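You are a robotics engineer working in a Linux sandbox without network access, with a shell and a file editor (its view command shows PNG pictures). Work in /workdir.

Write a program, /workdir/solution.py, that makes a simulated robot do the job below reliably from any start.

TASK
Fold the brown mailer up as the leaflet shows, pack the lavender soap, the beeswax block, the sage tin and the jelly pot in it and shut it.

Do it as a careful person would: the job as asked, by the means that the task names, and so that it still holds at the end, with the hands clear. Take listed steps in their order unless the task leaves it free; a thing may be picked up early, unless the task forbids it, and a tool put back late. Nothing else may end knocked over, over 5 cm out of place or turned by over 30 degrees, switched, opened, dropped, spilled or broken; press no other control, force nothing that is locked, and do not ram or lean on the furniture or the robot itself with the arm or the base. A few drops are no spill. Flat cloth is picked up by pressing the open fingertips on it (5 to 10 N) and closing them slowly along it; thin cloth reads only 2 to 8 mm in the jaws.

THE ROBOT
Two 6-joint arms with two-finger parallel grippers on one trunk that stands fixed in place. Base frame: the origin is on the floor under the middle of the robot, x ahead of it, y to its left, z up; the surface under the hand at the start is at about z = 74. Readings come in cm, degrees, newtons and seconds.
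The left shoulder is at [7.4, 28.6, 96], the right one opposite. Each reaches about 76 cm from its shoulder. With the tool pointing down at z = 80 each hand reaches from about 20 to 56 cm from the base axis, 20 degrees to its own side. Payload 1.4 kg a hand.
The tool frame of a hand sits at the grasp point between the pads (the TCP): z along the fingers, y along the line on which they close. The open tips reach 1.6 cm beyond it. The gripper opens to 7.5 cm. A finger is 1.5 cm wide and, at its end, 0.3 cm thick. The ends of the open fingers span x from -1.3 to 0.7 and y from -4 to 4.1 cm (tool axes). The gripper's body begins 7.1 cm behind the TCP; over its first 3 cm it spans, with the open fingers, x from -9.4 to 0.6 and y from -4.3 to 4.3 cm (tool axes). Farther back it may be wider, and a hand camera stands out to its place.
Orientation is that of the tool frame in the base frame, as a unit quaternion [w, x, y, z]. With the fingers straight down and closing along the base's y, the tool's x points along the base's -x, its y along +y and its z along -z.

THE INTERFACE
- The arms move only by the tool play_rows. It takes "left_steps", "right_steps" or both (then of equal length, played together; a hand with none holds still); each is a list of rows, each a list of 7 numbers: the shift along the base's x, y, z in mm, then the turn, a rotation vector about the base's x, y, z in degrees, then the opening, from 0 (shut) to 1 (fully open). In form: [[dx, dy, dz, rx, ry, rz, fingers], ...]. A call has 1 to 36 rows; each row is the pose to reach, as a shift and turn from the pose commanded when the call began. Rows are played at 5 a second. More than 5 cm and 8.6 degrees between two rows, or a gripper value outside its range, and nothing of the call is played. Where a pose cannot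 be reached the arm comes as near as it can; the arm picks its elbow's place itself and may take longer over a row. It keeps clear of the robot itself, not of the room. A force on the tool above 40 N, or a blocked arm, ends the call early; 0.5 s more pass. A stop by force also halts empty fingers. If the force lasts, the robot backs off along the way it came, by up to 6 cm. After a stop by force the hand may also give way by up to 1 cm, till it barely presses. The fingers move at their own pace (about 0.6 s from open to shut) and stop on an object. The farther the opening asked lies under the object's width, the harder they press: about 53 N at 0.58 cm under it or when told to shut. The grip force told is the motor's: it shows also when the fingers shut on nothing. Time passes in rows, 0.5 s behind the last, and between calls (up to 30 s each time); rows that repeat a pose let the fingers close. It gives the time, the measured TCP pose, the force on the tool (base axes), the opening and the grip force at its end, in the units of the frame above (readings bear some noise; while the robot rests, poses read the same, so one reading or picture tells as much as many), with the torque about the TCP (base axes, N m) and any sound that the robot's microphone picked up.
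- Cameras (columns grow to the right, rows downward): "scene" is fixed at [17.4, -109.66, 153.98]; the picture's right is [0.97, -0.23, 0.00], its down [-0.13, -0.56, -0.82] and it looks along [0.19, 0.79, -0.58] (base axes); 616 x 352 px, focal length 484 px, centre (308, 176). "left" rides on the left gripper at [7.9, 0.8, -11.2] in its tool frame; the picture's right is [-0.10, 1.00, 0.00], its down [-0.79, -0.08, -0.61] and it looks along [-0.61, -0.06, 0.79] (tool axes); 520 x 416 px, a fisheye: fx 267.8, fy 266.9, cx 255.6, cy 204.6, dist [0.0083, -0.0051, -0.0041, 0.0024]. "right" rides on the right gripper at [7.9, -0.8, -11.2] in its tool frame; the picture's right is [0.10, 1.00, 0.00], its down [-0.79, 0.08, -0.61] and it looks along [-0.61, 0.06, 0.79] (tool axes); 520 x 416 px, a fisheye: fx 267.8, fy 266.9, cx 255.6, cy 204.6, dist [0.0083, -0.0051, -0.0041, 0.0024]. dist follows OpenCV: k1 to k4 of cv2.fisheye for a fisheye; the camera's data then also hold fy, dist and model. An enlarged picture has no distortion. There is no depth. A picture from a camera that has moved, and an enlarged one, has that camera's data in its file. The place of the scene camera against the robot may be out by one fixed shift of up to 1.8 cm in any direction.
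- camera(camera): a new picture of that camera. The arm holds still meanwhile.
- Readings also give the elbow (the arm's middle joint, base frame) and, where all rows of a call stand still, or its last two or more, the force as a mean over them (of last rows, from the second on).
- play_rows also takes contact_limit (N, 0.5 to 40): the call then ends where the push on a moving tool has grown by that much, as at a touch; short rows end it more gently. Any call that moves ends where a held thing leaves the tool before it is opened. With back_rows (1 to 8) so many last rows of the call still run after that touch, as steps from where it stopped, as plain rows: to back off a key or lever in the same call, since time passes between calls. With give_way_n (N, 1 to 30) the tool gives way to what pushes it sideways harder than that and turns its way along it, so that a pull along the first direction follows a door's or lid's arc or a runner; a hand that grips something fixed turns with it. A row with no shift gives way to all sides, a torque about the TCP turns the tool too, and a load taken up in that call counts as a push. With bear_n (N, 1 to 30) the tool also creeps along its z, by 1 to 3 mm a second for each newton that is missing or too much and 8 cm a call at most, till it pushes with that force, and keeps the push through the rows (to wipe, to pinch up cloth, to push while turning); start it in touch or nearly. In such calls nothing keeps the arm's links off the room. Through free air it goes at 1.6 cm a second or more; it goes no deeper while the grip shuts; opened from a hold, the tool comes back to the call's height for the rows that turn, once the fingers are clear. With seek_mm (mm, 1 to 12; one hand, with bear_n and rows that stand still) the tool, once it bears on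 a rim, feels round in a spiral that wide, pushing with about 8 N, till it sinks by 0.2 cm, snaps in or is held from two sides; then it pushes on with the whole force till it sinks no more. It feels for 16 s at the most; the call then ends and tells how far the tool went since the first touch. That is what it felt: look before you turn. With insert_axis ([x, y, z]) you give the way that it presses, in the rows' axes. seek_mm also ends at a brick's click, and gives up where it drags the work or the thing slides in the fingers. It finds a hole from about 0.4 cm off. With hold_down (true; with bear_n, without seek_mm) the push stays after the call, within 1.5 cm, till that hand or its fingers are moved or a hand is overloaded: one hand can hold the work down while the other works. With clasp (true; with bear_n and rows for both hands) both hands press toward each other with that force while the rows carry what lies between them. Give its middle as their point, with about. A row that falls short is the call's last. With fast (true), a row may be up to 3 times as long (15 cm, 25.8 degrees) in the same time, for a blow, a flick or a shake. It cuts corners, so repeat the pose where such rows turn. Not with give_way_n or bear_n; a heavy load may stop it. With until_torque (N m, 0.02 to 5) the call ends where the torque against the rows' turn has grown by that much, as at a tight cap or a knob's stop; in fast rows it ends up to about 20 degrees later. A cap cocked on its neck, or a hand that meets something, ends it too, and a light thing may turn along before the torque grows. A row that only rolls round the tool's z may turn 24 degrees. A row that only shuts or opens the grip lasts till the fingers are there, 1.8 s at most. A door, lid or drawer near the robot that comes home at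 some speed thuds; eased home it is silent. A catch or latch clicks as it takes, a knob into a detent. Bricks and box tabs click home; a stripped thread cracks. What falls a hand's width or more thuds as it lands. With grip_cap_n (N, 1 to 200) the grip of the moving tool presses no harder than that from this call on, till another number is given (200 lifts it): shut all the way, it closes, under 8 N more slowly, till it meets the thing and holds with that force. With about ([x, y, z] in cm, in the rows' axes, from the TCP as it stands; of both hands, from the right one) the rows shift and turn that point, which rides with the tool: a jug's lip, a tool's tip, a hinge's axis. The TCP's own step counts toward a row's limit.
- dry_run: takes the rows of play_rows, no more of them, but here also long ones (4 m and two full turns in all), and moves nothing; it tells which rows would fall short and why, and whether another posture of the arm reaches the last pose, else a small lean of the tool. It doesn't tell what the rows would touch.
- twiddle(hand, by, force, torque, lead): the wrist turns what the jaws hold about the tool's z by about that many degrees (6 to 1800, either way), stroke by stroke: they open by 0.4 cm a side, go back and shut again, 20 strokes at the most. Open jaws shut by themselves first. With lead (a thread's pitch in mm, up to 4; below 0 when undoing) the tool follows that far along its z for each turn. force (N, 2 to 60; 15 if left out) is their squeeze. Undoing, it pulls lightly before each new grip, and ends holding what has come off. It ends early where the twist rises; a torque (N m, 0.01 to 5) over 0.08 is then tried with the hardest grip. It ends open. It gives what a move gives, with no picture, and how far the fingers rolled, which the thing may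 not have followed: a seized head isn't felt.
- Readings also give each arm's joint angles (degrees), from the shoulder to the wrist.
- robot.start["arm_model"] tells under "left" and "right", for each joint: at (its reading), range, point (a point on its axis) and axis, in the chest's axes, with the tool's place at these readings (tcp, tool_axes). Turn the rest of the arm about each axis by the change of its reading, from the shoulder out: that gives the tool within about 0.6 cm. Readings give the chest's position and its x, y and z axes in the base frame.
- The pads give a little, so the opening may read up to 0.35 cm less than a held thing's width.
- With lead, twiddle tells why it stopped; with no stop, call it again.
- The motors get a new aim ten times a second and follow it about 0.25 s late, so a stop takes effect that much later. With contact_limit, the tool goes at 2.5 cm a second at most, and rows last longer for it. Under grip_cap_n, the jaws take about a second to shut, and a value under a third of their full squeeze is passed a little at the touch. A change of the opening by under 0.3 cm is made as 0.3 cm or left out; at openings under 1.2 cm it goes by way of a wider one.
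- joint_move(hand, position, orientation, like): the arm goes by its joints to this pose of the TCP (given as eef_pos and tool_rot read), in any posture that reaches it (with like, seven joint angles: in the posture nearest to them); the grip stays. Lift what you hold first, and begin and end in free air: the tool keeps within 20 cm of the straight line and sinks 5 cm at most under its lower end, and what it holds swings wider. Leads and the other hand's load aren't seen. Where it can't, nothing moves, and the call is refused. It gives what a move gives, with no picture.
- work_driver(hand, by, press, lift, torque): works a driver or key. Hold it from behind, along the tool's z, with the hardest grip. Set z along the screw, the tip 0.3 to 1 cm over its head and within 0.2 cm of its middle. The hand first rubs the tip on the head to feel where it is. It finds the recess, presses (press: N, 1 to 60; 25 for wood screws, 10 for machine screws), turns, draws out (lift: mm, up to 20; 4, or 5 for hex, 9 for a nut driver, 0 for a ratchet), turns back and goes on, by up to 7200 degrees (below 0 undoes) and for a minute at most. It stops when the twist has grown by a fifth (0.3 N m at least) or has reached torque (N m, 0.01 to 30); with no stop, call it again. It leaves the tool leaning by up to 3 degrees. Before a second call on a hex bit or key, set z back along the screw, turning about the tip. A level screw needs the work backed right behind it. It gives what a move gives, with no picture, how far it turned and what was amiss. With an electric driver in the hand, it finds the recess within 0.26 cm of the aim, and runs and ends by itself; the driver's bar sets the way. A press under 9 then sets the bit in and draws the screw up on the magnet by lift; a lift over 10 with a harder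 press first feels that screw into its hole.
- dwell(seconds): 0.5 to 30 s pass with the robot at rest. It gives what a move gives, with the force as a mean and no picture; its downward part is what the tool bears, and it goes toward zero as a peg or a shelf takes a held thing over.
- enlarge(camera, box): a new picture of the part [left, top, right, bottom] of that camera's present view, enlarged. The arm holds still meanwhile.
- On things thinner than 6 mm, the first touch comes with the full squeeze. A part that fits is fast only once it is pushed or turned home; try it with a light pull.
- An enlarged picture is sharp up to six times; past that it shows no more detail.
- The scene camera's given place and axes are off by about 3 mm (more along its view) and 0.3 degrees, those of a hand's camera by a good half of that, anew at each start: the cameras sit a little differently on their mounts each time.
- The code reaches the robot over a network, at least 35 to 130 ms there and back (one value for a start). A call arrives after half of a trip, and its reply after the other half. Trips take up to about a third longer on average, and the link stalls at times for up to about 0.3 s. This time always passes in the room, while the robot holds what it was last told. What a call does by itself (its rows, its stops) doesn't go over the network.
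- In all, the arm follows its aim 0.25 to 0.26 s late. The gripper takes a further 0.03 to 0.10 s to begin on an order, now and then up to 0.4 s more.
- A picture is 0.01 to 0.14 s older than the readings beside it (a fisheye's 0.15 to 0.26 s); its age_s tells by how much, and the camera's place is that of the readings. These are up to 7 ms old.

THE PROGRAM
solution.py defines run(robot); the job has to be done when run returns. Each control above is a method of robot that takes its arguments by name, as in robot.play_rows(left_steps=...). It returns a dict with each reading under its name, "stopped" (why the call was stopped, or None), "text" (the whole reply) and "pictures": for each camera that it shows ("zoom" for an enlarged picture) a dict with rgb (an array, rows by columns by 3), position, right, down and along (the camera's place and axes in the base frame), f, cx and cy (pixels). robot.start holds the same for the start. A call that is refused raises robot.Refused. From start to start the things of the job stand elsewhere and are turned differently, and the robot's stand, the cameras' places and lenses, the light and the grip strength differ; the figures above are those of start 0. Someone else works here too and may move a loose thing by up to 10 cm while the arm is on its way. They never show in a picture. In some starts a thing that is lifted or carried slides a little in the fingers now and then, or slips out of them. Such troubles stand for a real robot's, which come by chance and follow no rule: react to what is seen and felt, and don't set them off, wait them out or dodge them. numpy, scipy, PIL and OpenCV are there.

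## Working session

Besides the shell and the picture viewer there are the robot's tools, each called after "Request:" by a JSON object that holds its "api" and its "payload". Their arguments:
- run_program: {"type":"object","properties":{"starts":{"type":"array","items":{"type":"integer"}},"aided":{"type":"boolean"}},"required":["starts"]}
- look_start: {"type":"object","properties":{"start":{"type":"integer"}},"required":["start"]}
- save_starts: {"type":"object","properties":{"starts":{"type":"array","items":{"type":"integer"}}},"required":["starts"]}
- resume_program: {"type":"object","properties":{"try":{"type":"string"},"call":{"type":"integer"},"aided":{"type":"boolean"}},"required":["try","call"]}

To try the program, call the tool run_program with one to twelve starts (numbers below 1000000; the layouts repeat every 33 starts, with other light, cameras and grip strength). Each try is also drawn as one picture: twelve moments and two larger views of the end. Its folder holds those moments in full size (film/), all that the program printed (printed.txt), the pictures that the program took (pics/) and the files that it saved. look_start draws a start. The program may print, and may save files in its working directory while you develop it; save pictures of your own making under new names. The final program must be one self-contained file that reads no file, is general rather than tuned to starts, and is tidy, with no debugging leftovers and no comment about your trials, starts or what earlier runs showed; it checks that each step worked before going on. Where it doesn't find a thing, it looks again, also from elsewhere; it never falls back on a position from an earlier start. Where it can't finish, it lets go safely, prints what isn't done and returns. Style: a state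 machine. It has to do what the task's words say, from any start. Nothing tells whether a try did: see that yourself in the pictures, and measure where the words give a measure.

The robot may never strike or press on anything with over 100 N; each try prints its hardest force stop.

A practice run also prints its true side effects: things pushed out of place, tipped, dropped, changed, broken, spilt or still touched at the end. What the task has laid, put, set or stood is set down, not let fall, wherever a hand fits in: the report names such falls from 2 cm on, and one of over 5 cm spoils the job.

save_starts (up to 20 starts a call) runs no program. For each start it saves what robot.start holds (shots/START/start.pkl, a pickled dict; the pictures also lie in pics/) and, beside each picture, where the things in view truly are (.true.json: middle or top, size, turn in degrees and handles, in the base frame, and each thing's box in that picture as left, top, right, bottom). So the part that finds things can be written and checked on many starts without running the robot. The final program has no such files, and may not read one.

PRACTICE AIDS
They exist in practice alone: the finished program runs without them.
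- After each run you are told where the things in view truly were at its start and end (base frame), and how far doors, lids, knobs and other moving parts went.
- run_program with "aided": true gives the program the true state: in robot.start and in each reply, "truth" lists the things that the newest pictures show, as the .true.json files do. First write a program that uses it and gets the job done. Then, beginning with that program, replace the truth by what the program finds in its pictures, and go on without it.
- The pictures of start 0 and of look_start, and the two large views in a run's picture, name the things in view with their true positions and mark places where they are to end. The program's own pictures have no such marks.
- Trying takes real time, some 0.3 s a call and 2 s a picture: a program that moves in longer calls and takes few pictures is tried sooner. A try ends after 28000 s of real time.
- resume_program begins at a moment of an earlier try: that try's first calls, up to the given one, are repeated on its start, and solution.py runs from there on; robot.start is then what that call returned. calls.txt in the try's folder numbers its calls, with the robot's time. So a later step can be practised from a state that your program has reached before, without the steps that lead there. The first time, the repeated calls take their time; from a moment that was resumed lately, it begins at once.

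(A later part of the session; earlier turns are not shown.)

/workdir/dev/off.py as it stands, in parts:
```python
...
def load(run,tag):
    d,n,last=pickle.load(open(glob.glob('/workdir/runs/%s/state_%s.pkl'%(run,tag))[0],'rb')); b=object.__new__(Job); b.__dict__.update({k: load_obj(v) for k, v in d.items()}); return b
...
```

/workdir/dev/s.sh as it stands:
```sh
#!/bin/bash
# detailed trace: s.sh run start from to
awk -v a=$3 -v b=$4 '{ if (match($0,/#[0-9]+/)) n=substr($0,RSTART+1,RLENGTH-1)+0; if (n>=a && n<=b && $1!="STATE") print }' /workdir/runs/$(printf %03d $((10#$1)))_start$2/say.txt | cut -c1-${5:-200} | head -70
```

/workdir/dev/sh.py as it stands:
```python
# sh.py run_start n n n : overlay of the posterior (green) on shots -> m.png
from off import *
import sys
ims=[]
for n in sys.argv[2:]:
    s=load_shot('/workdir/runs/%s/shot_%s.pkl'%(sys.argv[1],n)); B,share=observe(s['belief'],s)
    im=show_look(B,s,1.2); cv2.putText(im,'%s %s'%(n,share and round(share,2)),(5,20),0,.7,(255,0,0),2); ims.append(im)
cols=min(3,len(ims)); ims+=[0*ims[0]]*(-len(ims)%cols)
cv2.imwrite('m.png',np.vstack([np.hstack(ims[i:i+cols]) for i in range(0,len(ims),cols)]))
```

```bash
cd /workdir/dev; cat > msg.py <<'E'
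import sys,pickle,glob,re
for d in sorted(glob.glob('/workdir/runs/%s*'%sys.argv[1])):
    f=open(d+'/log.pkl','rb')
    try:
        while 1:
            e=pickle.load(f); r=e['r']
            if e['name']=='start': continue
            l=[x for x in r['text'].split('\n') if re.search('heard|reach|would',x)]+([r['stopped']] if r.get('stopped') else [])
            if l: print(d.split('_')[-1],e['n'],' / '.join(l)[:int(sys.argv[2]) if len(sys.argv)>2 else 200])
    except EOFError: pass
E
python3 msg.py 083 260 | head -30; ./s.sh 083 13 104 139 170 | grep "look\|pry<"; ./s.sh 083 14 98 101 170
```

```text
start13 64 stopped in row 1 (left hand): the force on the tool passed its limit at 40 N (the readings are from after the stop); the commanded pose is now the measured one
start23 409 heard: click, click
start3 182 right hand out of reach, approached as far as the arm can: row 8 (row 8: the arm would meet the robot's body; short by 0.4 cm and 1.0 degrees)
start5 416 stopped in row 4 (right hand): the force on the tool passed its limit at 41 N (the readings are from after the stop); the commanded pose is now the measured one
start5 420 stopped in row 15 (right hand): the force on the tool passed its limit at 42 N (the readings are from after the stop); the commanded pose is now the measured one
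#104 pry<back_wall l[11.6 6.6 2.8] lag[-0.5 -1.1 0.1] F[4 3 3] w5.0 | BOX 35.6 -8.7 -17 t3 backearR 3 backearL 19 outerR 3 wingR 3
#105 pry<back_wall l[11.6 6.7 2.8] lag[-0.1 -0.1 0.] F[1 0 0] w5.0 | 
   plan plan_hold<pry<back_wal r 0.2 1s (0 0 c140) (0 0 c140) [ 2.5 -3.   0.3]
   #119 look l 0.46 [35.7 -8.3] -15.3 back 14~8(14) backearL 9~8(11) wingL 0~6(0)
   #121 look l 0.52 [35.5 -8.2] -15.7 back 47~2(14) backearL 9~8(11) wingL 0~6(0)
   #123 look l 0.65 [35.6 -8.3] -15.6 back 80~2(14) backearL 1~2(11) wingL 0~6(?)
   #125 look l 0.77 [35.6 -8.4] -15.5 back 15~2(14) backearL 0~2(11) wingL 1~3(?)
   #129 look r 0.65 [35.5 -8.3] -15.4 backearL 1~2(11)
   #139 look l 0.21 [35.5 -8.3] -15.4 backearL 1~2(11)
   #139 look l 0.29 [35.5 -8.3] -15.4 back 15~6(14) backearL 1~2(11)
#99 bend l[18.6 10.7 7.4] lag[-0.3 -0.3 -0.2] F[-6 -1 0] w0.0 | wingL 5 back 45 lid 1
#100 reach_for<bend l[18.6 17.8 8.5] lag[-0.3 -0.2 -0.8] F[-3 0 1] w0.0 | back 39
   #101 look l 0.25 [43.1  2. ] 8.8 back 43~7(39) backearL 10~6(11) wingL 1~6(4)
   #101 look l 0.28 [43.1  2. ] 8.8 back 43~35(39) backearL 10~6(11) wingL 1~6(4)
#101 recover | 
   plan plan_push<choose<bend l 0.5 0s (10 -62 c-171) (-20 -57 c177) [17.1 17.7  4.9]
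   plan plan_hold<choose<bend r 0.6 1s (5 29 c143) (5 29 c143) [ -0.3 -13.8   0.6]
```

```bash
cd /workdir/dev; cat src/d_world.py | sed -n 1,241p; python3 sh.py 083_start13 121 123 125 139
```

```text
# ---------------------------------------------------------------- what the robot believes

SIDES = ('left', 'right')
SIGN = {'left': 1, 'right': -1}
OTHER = {'left': 'right', 'right': 'left'}
OFFSET_SPREAD = np.array([0.6, 1.5, 2.5, 3.5, 2.0, 2.5])
PLAY_SPREAD = np.array([0.15, 0.3, 0.4, 0.55, 0.4, 0.75])
JOINT_FRICTION = np.array([0.3, 1.2, 0.8, 0.75, 0.8, 0.8])
JOINT_LAG = np.array([0, 0, 0, 0.45, 0.45, 0.45])
JOINT_STIFFNESS = np.array([80.0, 80, 80, 10, 10, 10])
FOUND, SURE = 0.4, 0.58
AT_REST = {name: (-60 if 'ear' in name else -25, 120) for name in NAMES}
BOX, FOLDS = slice(36, 42), slice(42, 42 + len(NAMES))


def read_pose(reply, side):
    w, x, y, z = reply[side + '_tool_rot']
    return pose(Rot.from_quat([x, y, z, w]).as_matrix(), reply[side + '_eef_pos'])


class Belief:
    """Kalman estimate of each arm's errors (joint offsets, foot, tool, play in the
    gears), of the mailer's pose and of its fold angles."""

    def __init__(self, chains):
        self.chains = chains
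        self.box = flat_pose(38, 0, 0)
        self.x = np.zeros(FOLDS.stop)
        arm = np.r_[OFFSET_SPREAD, [1.2] * 3, [0.3] * 3, PLAY_SPREAD]
        self.P = np.diag(np.r_[arm, arm, 20, 20, 0.02, 0.001, 0.001, 1.0, [0.2] * len(NAMES)] ** 2)
        for side in SIDES:
            q, _ = chains[side].solve(pose(turn(Z, -30 * SIGN[side]) @ np.diag([-1.0, 1, -1]), (35, 12 * SIGN[side], 85)))
            J = self.arm_jacobian(side, q, self.tool(side, q)[:3, 3])[:3]
            self.P = np.linalg.inv(np.linalg.inv(self.P) + J.T @ J / 0.6 ** 2)

    def copy(self):
        other = object.__new__(Belief)
        other.chains, other.box, other.x, other.P = self.chains, self.box.copy(), self.x.copy(), self.P.copy()
        return other

    def errors(self, side):
        x = self.x[18 * SIDES.index(side):]
        return x[:6] + x[12:18], x[6:9], x[9:12]

    def tool(self, side, q):
        """Where the tool truly is at these joint readings."""
        joints, foot, tip = self.errors(side)
        return pose(p=foot) @ self.chains[side].forward(q + joints)[0] @ pose(p=tip)

    def joints_for(self, side, T, near):
        """The joint readings at which the tool is at a pose, or as nearly as it can be."""
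        joints, foot, tip = self.errors(side)
        chain, goal = self.chains[side], pose(p=-foot) @ T @ pose(p=-tip)
        q, room = chain.solve(goal, None if near is None else near + joints)
        if room <= -90 or chain.room(q - joints) < 2.5:
            q = chain.nearest(goal, q if near is None else near + joints, chain.range + joints[:, None] + (2.5, -2.5))
        return q - joints

    def postures(self, side, poses):
        """Joint readings for many poses at once, and how far (degrees) they stay from their ends."""
        joints, foot, tip = self.errors(side)
        chain = self.chains[side]
        Q, near = chain.postures(pose(p=-foot) @ poses @ pose(p=-tip))
        return Q - joints, np.where(near, chain.room(Q - joints), -90.0)

    def arm_jacobian(self, side, q, point):
        """Shift and turn (base axes) of a point on the hand for each entry of the state."""
        joints, foot, _ = self.errors(side)
        T, points, axes = self.chains[side].forward(q + joints)
        J, k = np.zeros((6, len(self.x))), 18 * SIDES.index(side)
        J[:, k:k + 6] = J[:, k + 12:k + 18] = np.vstack([np.cross(axes, point - foot - points).T, axes.T]) * np.pi / 180
        J[:3, k + 6:k + 9] = np.eye(3)
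        J[:3, k + 9:k + 12] = T[:3, :3]
        return J

    def camera(self, side, q, mount):
        """A hand camera's pose in the mailer's frame, and how it changes with the state."""
        C = self.tool(side, q) @ mount
        J = self.arm_jacobian(side, q, C[:3, 3])
        axes = self.box[:3, :3]
        J[:3, 36:39] = -axes
        J[:3, 39:42] = -np.cross(axes.T, C[:3, 3] - self.box[:3, 3]).T
        J[3:, 39:42] = -axes
        return inverse(self.box) @ C, np.vstack([C[:3, :3].T @ J[:3], C[:3, :3].T @ J[3:]])

    def shifted(self, dx):
        other = self.copy()
        other.x = self.x + dx
        other.x[BOX] = 0
        other.box = self.box @ twist(dx[BOX])
        return other

    def measured(self, row, miss, spread):
        gain = self.P @ row / (row @ self.P @ row + spread ** 2)
        other = self.shifted(gain * miss)
        other.P = self.P - np.outer(gain, row @ self.P)
        return other

    @property
    def angles(self):
        return dict(zip(NAMES, self.x[FOLDS]))

    @property
    def doubts(self):
        return dict(zip(NAMES, np.sqrt(np.diag(self.P)[FOLDS])))

    def reset(self, i, spread):
        self.P[i, :] = self.P[:, i] = 0
        self.P[i, i] = spread ** 2

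    def expect(self, name, angle, spread):
        i = FOLDS.start + NAMES.index(name)
        self.x[i] = angle
        self.reset(i, spread)

    def loosen(self, names, spread):
        for name in names:
            self.expect(name, self.angles[name], max(spread, self.doubts[name]))

    def forget_place(self, shift, degrees):
        for i, spread in ((36, shift), (37, shift), (41, np.radians(degrees))):
            self.reset(i, spread)

    def nudged(self, shift, degrees):
        """The mailer may have slid by about this much."""
        for i, spread in ((36, shift), (37, shift), (41, np.radians(degrees))):
            self.P[i, i] += spread ** 2

    def joints_moved(self, side, travel):
        """The play in a joint is taken up anew as it moves."""
        k = 18 * SIDES.index(side) + 12
        keep = np.ones(len(self.x))
        keep[k:k + 6] = np.exp(-np.abs(travel) / 6.0)
        self.x *= keep
        self.P = self.P * np.outer(keep, keep)
        self.P[range(k, k + 6), range(k, k + 6)] += (1 - keep[k:k + 6] ** 2) * PLAY_SPREAD ** 2


def refine(prior, dx, shot, panels, reaches):
    """Draws the belief onto the edges of these panels; gives the change, its information and each panel's share of matched edges."""
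    view, dx = shot['view'], dx.copy()
    information = total = np.linalg.inv(prior.P)
    matched, seen = np.zeros(len(NAMES)), np.zeros(len(NAMES))
    for reach in reaches:
        now = prior.shifted(dx)
        camera, by_state = now.camera(shot['side'], shot['q'], shot['mount'])
        edges = visible_edges(view, camera, now.angles)
        edges = subset(edges, panels[edges['panel']] & (edges['outline'] | (reach <= 4)))
        if len(edges['panel']) < 10:
            continue
        s = edge_strength(view, edges, reach)
        k = np.clip(s.argmax(axis=1), 1, 2 * reach - 1)
        n = np.arange(len(k))
        a, b, c = s[n, k - 1], s[n, k], s[n, k + 1]
        miss = k - reach + np.clip(0.5 * (a - c) / np.minimum(a - 2 * b + c, -1e-6), -1, 1)
        trust = trust_in(b) * (a > 0) * (c > 0)
        by_camera, by_angle = edge_slopes(view, camera, now.angles, edges)
        J = by_camera @ by_state
        J[:, FOLDS] = by_angle
        step = np.zeros(len(dx))
        for scale in (reach, reach / 2, reach / 4):
            w = trust / (1 + ((miss - J @ step) / max(scale, 0.8)) ** 2) ** 2 / np.where(edges['outline'], 4, 16)
            total = information + J.T @ (w[:, None] * J)
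            step = np.linalg.solve(total, J.T @ (w * miss) - information @ dx)
        dx += step
        matched = np.bincount(edges['panel'], trust * (np.abs(miss - J @ step) < 1.8), len(NAMES))
        seen = np.bincount(edges['panel'], s[:, reach] > 0, len(NAMES))
    return dx, total, matched, seen


def support(view, camera, angles):
    """For each fold, how many of the edges that tell its angle the picture bears out, and how many it should."""
    edges = visible_edges(view, camera, angles)
    s = edge_strength(view, edges, 2)
    telling = np.minimum(np.abs(edge_slopes(view, camera, angles, edges)[1]) / 0.4, 1) ** 2 * (s.min(axis=1, initial=1) > 0)[:, None]
    return trust_in(s.max(axis=1, initial=0)) @ telling, telling.sum(axis=0)


def misjudged(belief, shot):
    """The raised folds for which a picture clearly shows another angle than is believed."""
    camera, angles, better = belief.camera(shot['side'], shot['q'], shot['mount'])[0], belief.angles, {}
    for k in np.flatnonzero(ANCESTORS @ np.abs(belief.x[FOLDS]) > 5):
        def borne_out(angle):
            found, due = support(shot['view'], camera, {**angles, **better, NAMES[k]: angle})
            return found[k] - 0.55 * due[k]
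        now = borne_out(angles[NAMES[k]])
        if now < -1:
            best = max(np.unique(np.clip(angles[NAMES[k]] + np.arange(-44, 45, 2), *AT_REST[NAMES[k]])), key=borne_out)
            if borne_out(best) > max(5, now + 10):
                better[NAMES[k]] = best
    return better


def observe(prior, shot):
    """The belief after one picture, and the share of the mailer's edges that it found (None where too few are in view)."""
    result, share = fitted(prior, shot)
    better = misjudged(result, shot)
    if better and share is not None:
        prior = prior.copy()
        for name, angle in better.items():
            prior.expect(name, angle, 4)
        result, share = max((result, share), fitted(prior, shot), key=lambda fit: fit[1] or 0)
    return result, share


def fitted(prior, shot):
    view = shot['view']
    doubtful = np.sqrt(np.diag(prior.P)[FOLDS]) > 2.6
    sure = ~(ANCESTORS & doubtful).any(axis=1)
    dx = np.zeros(len(prior.x))
    camera, J = prior.camera(shot['side'], shot['q'], shot['mount'])
    edges = visible_edges(view, camera, prior.angles)
    edges = subset(edges, edges['outline'] & sure[edges['panel']])
    if len(edges['panel']) >= 15:
        S = J @ prior.P @ J.T
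        by_camera, _ = edge_slopes(view, camera, prior.angles, edges)
        if np.median(dots(by_camera @ S, by_camera)) > 4.0 ** 2:
            dx = prior.P @ J.T @ np.linalg.solve(S + np.diag([1e-4] * 3 + [1e-6] * 3), best_camera_shift(view, edges, S))
        dx = refine(prior, dx, shot, sure, (8, 5, 3))[0]
    now = prior.shifted(dx)
    camera, angles = now.camera(shot['side'], shot['q'], shot['mount'])[0], now.angles
    for k in np.flatnonzero(doubtful):
        name, mean, doubt = NAMES[k], prior.angles[NAMES[k]], prior.doubts[NAMES[k]]
        offsets = np.arange(0, 2.7 * doubt if doubt < 30 else 150, 1.5 if ANCESTORS[:, k].sum() > 3 else 3.0)
        offsets = np.unique(np.clip(mean + np.r_[offsets, -offsets], *AT_REST[name])) - mean
        angles[name] = mean + max(offsets, key=lambda d: agreement(view, camera, {**angles, name: mean + d}) - 0.7 * min(d ** 2 / doubt ** 2, 7))
        dx[FOLDS.start + k] = angles[name] - mean
    panels = np.ones(len(NAMES), bool)
    for reaches in ((4, 3), (3, 3)):
        dx, total, matched, seen = refine(prior, dx, shot, panels, reaches)
        if reaches[0] == 4:
            share = matched.sum() / seen.sum() if seen.sum() >= 25 else None
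            for k in np.flatnonzero(doubtful):
                if matched @ ANCESTORS[:, k] < 4 + 0.3 * seen @ ANCESTORS[:, k]:
                    panels &= ~ANCESTORS[:, k]
                    dx[FOLDS.start + k] = 0
    result = prior.shifted(dx)
    result.P = np.linalg.inv(total)
    return result, share
```

View /workdir/dev/m.png

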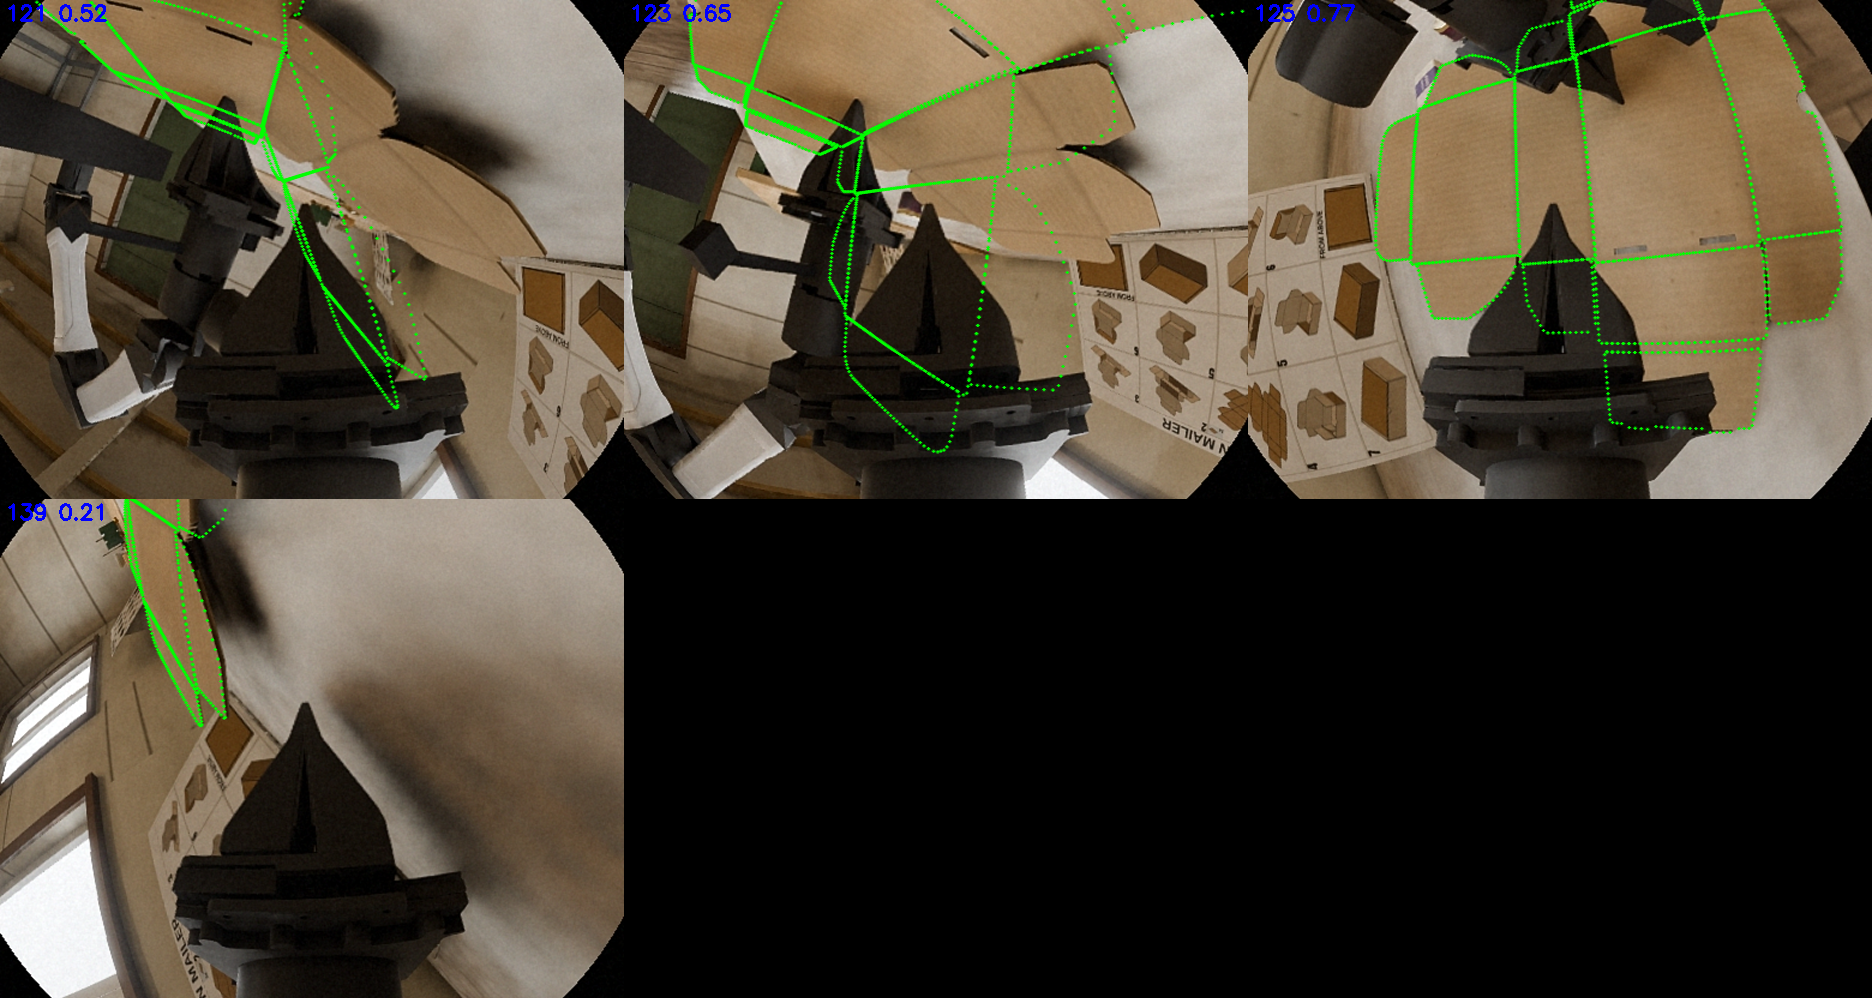

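```bash
cd /workdir/dev; wc -l src/*
```

```text
   193 src/a_geom.py
    94 src/b_kin.py
   217 src/c_fit.py
   241 src/d_world.py
   228 src/e_body.py
   320 src/f_plan.py
   139 src/g_things.py
   173 src/h_look.py
   312 src/i_hands.py
   329 src/j_fold.py
   118 src/k_pack.py
   288 src/l_job.py
  2652 total
```

```bash
cd /workdir/dev; cat src/l_job.py
```

```text
# ---------------------------------------------------------------- the job

TRIES = dict(survey=4, clear=12, back_wall=14, front_wall=9, ears=12, side_walls=22, wings=10, pack=16, tuck=4, shut=4)


def beyond(point, low, high):
    """How far a point lies outside a rectangle."""
    return np.linalg.norm(point[:2] - np.clip(point[:2], low, high))


def wing_touch(side, holds):
    return Touch(side, 'wing' + SUFFIX[side], (19.5, 10.3 * SIGN[side]), holds, sidelong=True)


class Job(Packer):
    """The states of the job. Each does one step towards its goal, measures what came of it and names the next state."""

    def __init__(self, robot):
        super().__init__(robot)
        self.overview, self.prier = [], None
        self.nudges, self.parked = set(), {}

    def look_round(self, points):
        return [self.overlook(side, (x, y * SIGN[side], TABLE), 36) for x, y in points for side in SIDES]

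    def find_goods(self):
        for points in (SURVEY, WIDER_SURVEY):
            if any(thing.pose is None for thing in self.things):
                self.let_go()
                self.locate_goods(self.look_round(points))
                self.mind()
        missing = [thing.name for thing in self.things if thing.pose is None]
        if missing:
            raise Trouble('not found: ' + ', '.join(missing))

    def gauge(self, side, name):
        """Measures a fold that was just bent."""
        self.watch(side)
        angle = self.inspect(side, name)
        self.most[name] = ELASTIC + angle / KEPT if angle > 3 else 0.0

    def crease(self, name, touches, to, dwell, **options):
        """Folds a crease far over so that it stays, each time a little farther."""
        side = self.bend(name, touches, to + self.extra[name], dwell, **options)
        self.insist(name)
        for ear in NAMES:
            if ear.startswith(name + 'ear'):
                self.belief.expect(ear, -6, 12)
        return side

    def wall_touches(self, wall, sides, overfold):
        """The ways to push a wall inwards; to fold it far over, the mailer is held at its side."""
        holds = [(side, FLOOR_SPOTS) for side in sides if not overfold] + [(side, self.side_spots(OTHER[side])) for side in sides]
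        if wall == 'back':
            return [Touch(side, 'lid', (u, 8.2 * SIGN[side]), spots, sidelong=True) for u in (17, 19.5) for side, spots in holds]
        return [Touch(side, 'front', (-10.35, (5.5 if spots is FLOOR_SPOTS else -3) * SIGN[side]), spots) for side, spots in holds]

    def keep_on_bench(self, shift=2.0, degrees=7, bench=BENCH):
        """Takes the mailer to the bench if it lies farther off than this."""
        for _ in range(3):
            if np.greater(gap(self.belief.box, bench), (shift, degrees)).any():
                self.haul(bench)

    def survey(self):
        shots = self.look_round(SURVEY)
        if not self.locate_mailer(shots[:2], 20, 180) and not self.locate_mailer(shots + self.look_round(WIDER_SURVEY), 20, 180):
            raise Trouble('not found: the mailer')
        self.far_end = self.mailer()[:, 0].max()
        self.overview = shots
        self.locate_goods(shots)
        self.mind()
        self.find_goods()
        return 'clear'

    def prying_cost(self, side, things):
        self.mind(only=things)
        cost = max(self.plan_flick(side, ['backear' + SUFFIX[side]], *EAR_FLICK).cost, self.plan_pry(side).cost,
                   self.plan_push(wing_touch(side, []), 'back', stages(16, 140, 30), 1.9).cost)
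        self.mind()
        return cost

    def elbow_room(self, place):
        """How far a place is from the way of the mailer to the bench, and from the hands there."""
        swept = [apply(inverse(blend(self.belief.box, BENCH, s)), place) for s in np.linspace(0, 1, 8)]
        room = [beyond(point, -half, half) + 3.5 - i / 2 for i, point in enumerate(swept) for half in np.array([(12.5, 15.3), (6.3, 23.2)])]
        return min(room + [beyond(swept[-1], (-2, -25), (5, 25)), beyond(swept[-1], (-16, -18), (13, 18))])

    def parking_places(self, thing, count=5):
        """Places (mailer frame) on the bare table that are out of the way."""
        s, places = np.sign(thing.pose[1, 3] - self.belief.box[1, 3]), []
        others = [other.pose[:3, 3] for other in self.things if other is not thing and other.pose is not None] + [0 * Z]
        for place in np.array([(x, y * s, TABLE) for x in range(27, 61, 3) for y in range(30, 55, 3)]):
            ring = place + np.vstack([circle(5), circle(12)])
            bare = np.max([sample(view.bare, view.project(apply(inverse(camera), ring))[None])[0] for view, camera in map(self.sight, self.overview)], axis=0)
            near = apply(inverse(self.belief.box), place) * (1, SIGN[self.prier], 1)
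            if bare.mean() > 0.9 and cdist([place], others).min() > 9.5 and self.elbow_room(place) > 6 and beyond(near, (4, 10), (27, 29)) > 4:
                places.append(place)
        if not places:
            raise NoRoom(f'there is no free place for the {thing.name}')
        places.sort(key=lambda place: np.hypot(place[0] - 42, place[1] - 33 * s) + 0.3 * np.linalg.norm(place - thing.pose[:3, 3]))
        return [inverse(self.belief.box) @ flat_pose(x, y, np.degrees(np.arctan2(y - 30 * s, x - 6))) for x, y, _ in places[:count]]

    def in_the_way(self, side):
        free = self.prying_cost(side, [])
        return free, [thing for thing in self.things if thing.pose is not self.parked.get(thing.name)
                      and (self.elbow_room(thing.pose[:3, 3]) < 5 or self.prying_cost(side, [thing]) > free + 0.3)]

    def clear(self):
        """Sets aside the goods that lie where the mailer or the hands must go."""
        if not self.carried:
            self.find_goods()
            plans = {side: self.in_the_way(side) for side in ([self.prier] if self.prier else SIDES)}
            self.prier = min(plans, key=lambda side: plans[side][0] + 0.25 * len(plans[side][1]))
            if not plans[self.prier][1]:
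                return 'back_wall'
            thing = max(plans[self.prier][1], key=lambda thing: abs(thing.pose[1, 3]))
            try:
                self.take_up(thing, self.parking_places(thing))
            except NoRoom:
                self.parked[thing.name] = thing.pose
                self.mind()
                return 'clear'
        thing = self.carried
        self.set_down(self.parking_places(thing))
        self.parked[thing.name] = thing.pose
        return 'clear'

    def back_wall(self):
        side, back = self.prier, self.belief.angles['back']
        ear = 'backear' + SUFFIX[side]
        if back < 12 and self.belief.angles[ear] < 6:
            self.flick(side, [ear], *EAR_FLICK)
            self.gauge(side, ear)
            return 'back_wall'
        if back < 12:
            self.pry(side)
        elif back < 30:
            self.bend('back', [wing_touch(side, FLOOR_SPOTS)], 80, 5, off=1.9, force=28)
            self.extra['back'] = 0.0
        elif back < 79:
            try:
                side = self.crease('back', self.wall_touches('back', (side, OTHER[side]), True), 148, 25, off=3, force=28)
            except NoRoom:
                self.haul(blend(self.belief.box, BENCH, 0.45))
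                return 'back_wall'
        else:
            return 'front_wall'
        self.belief.loosen([ear, 'wing' + SUFFIX[side]], 6)
        self.belief.loosen(['lid'], 2)
        self.gauge(side, 'back')
        return 'back_wall'

    def front_wall(self):
        front = self.belief.angles['front']
        if front < 30:
            self.keep_on_bench(1.7, 8, FAR_BENCH)
            side = OTHER[self.prier]
            self.scoop_front(side)
        elif front < 79:
            self.keep_on_bench()
            side = self.crease('front', self.wall_touches('front', self.free_first(), True), 148, 25, force=28)
        else:
            return 'ears'
        self.gauge(side, 'front')
        return 'front_wall'

    def ears(self):
        self.keep_on_bench()
        for side, (wall, u) in itertools.product(self.free_first(), (('front', -8.4), ('back', 8.6))):
            ear = wall + 'ear' + SUFFIX[side]
            if self.belief.doubts[ear] > 4:
                self.inspect(self.free_first()[0], ear)
            if self.belief.angles[ear] < 76:
                self.crease(ear, [Touch(side, ear, (u, 13.5 * SIGN[side]), FLOOR_SPOTS)], 148, 15, force=24)
                self.belief.loosen([wall], 6)
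                self.gauge(side, ear)
                return 'ears'
        return 'side_walls'

    def side_walls(self):
        sides = [side for side in self.free_first() if side not in self.locked]
        if not sides:
            return 'wings'
        angles = self.belief.angles
        side = max(sides, key=lambda side: angles['outer' + SUFFIX[side]] > 22)
        outer, wing = 'outer' + SUFFIX[side], 'wing' + SUFFIX[side]
        slack = [wall for wall in ('front', 'back') if angles[wall] < 84 and wall not in self.nudges]
        if angles[wing] > 13:
            self.gauge(self.bend(wing, [Touch(hand, wing, (18.6, 12.8 * SIGN[side]), FLOOR_SPOTS) for hand in (side, OTHER[side])], -28), wing)
        elif angles[outer] < 22:
            self.flick(side, flap_of(side), *FLAP_FLICK)
            self.gauge(side, outer)
        elif slack:
            self.nudges.add(slack[0])
            self.gauge(self.bend(slack[0], self.wall_touches(slack[0], (side, OTHER[side]), False), 98), slack[0])
        else:
            self.nudges.clear()
            clicks = self.clicks
            self.roll(side)
            if self.clicks > clicks or not self.sprang_open(side):
                self.press_home(side)
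            if self.clicks > clicks:
                self.locked.add(side)
        return 'side_walls'

    def wings(self):
        self.keep_on_bench()
        for side in self.free_first():
            wing = 'wing' + SUFFIX[side]
            if self.belief.angles[wing] < 40:
                self.turn_wing(side)
            elif self.belief.angles[wing] < 80:
                side = self.crease(wing, [Touch(hand, wing, (18.6, 12.8 * SIGN[side]), FLOOR_SPOTS) for hand in (side, OTHER[side])], 150, 15)
            else:
                continue
            self.belief.loosen(['lid'], 3)
            self.gauge(side, wing)
            return 'wings'
        return 'pack'

    def packed(self, thing):
        return thing.pose is not None and np.linalg.norm(apply(inverse(self.belief.box), thing.pose[:3, 3])[:2] - SLOTS[thing.name]) < 2.0

    def pack(self):
        if not self.carried:
            self.find_goods()
            loose = [thing for thing in self.things if not self.packed(thing)]
            if not loose:
                return 'tuck'
            self.take_up(loose[0], [slot_of(loose[0])])
        self.set_down([slot_of(self.carried)])
        return 'pack'

    def tuck(self):
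        if self.belief.angles['tuck'] > 35:
            return 'shut'
        self.keep_on_bench(1.5, 6)
        self.gauge(self.turn_tuck(), 'tuck')
        return 'tuck'

    def shut(self):
        self.inspect(self.shut_lid(), 'lid')
        return 'done'

    def loosen_hands(self):
        """Stops pushing, lets go of the mailer and draws both hands clear; what is carried stays in the fingers."""
        self.holder = None
        for side in sorted(SIDES, key=lambda side: -self.arms[side].push[2]):
            if side != self.carrier:
                self.anchor(side)
                if side in self.busy:
                    self.grip(side, min(self.arms[side].width + 1.5, OPEN), grip_cap_n=200)
                self.reach_for(side, shifted(drawn_back(self.meant(side), 5), Z))
        self.busy &= {self.carrier}
        for side in SIDES:
            self.retire(side)

    def recover(self):
        if self.carried:
            self.check_grip()
        self.loosen_hands()
        if self.overview:
            self.doubt()
            shots = [self.overlook(side, self.belief.box[:3, 3], 36, 25) for side in SIDES if side != self.carrier]
            if not any(self.locate_mailer(shots, *reach) for reach in ((0, 0), (10, 30), (20, 180))):
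                raise Trouble('not found: the mailer')

    def work(self):
        state, tries, upsets = 'survey', dict.fromkeys(TRIES, 0), 0
        while state != 'done' and tries[state] < TRIES[state] and upsets < 5:
            try:
                if upsets:
                    self.recover()
                tries[state], upsets = tries[state] + 1, 0
                state = getattr(self, state)()
            except (Trouble, self.robot.Refused) as trouble:
                print(f'{state}: {trouble}')
                upsets += 1
        with contextlib.suppress(Trouble, self.robot.Refused):
            self.loosen_hands()
        if state != 'done':
            print('Not done:', ', '.join(list(TRIES)[list(TRIES).index(state):]))


def run(robot):
    Job(robot).work()
```

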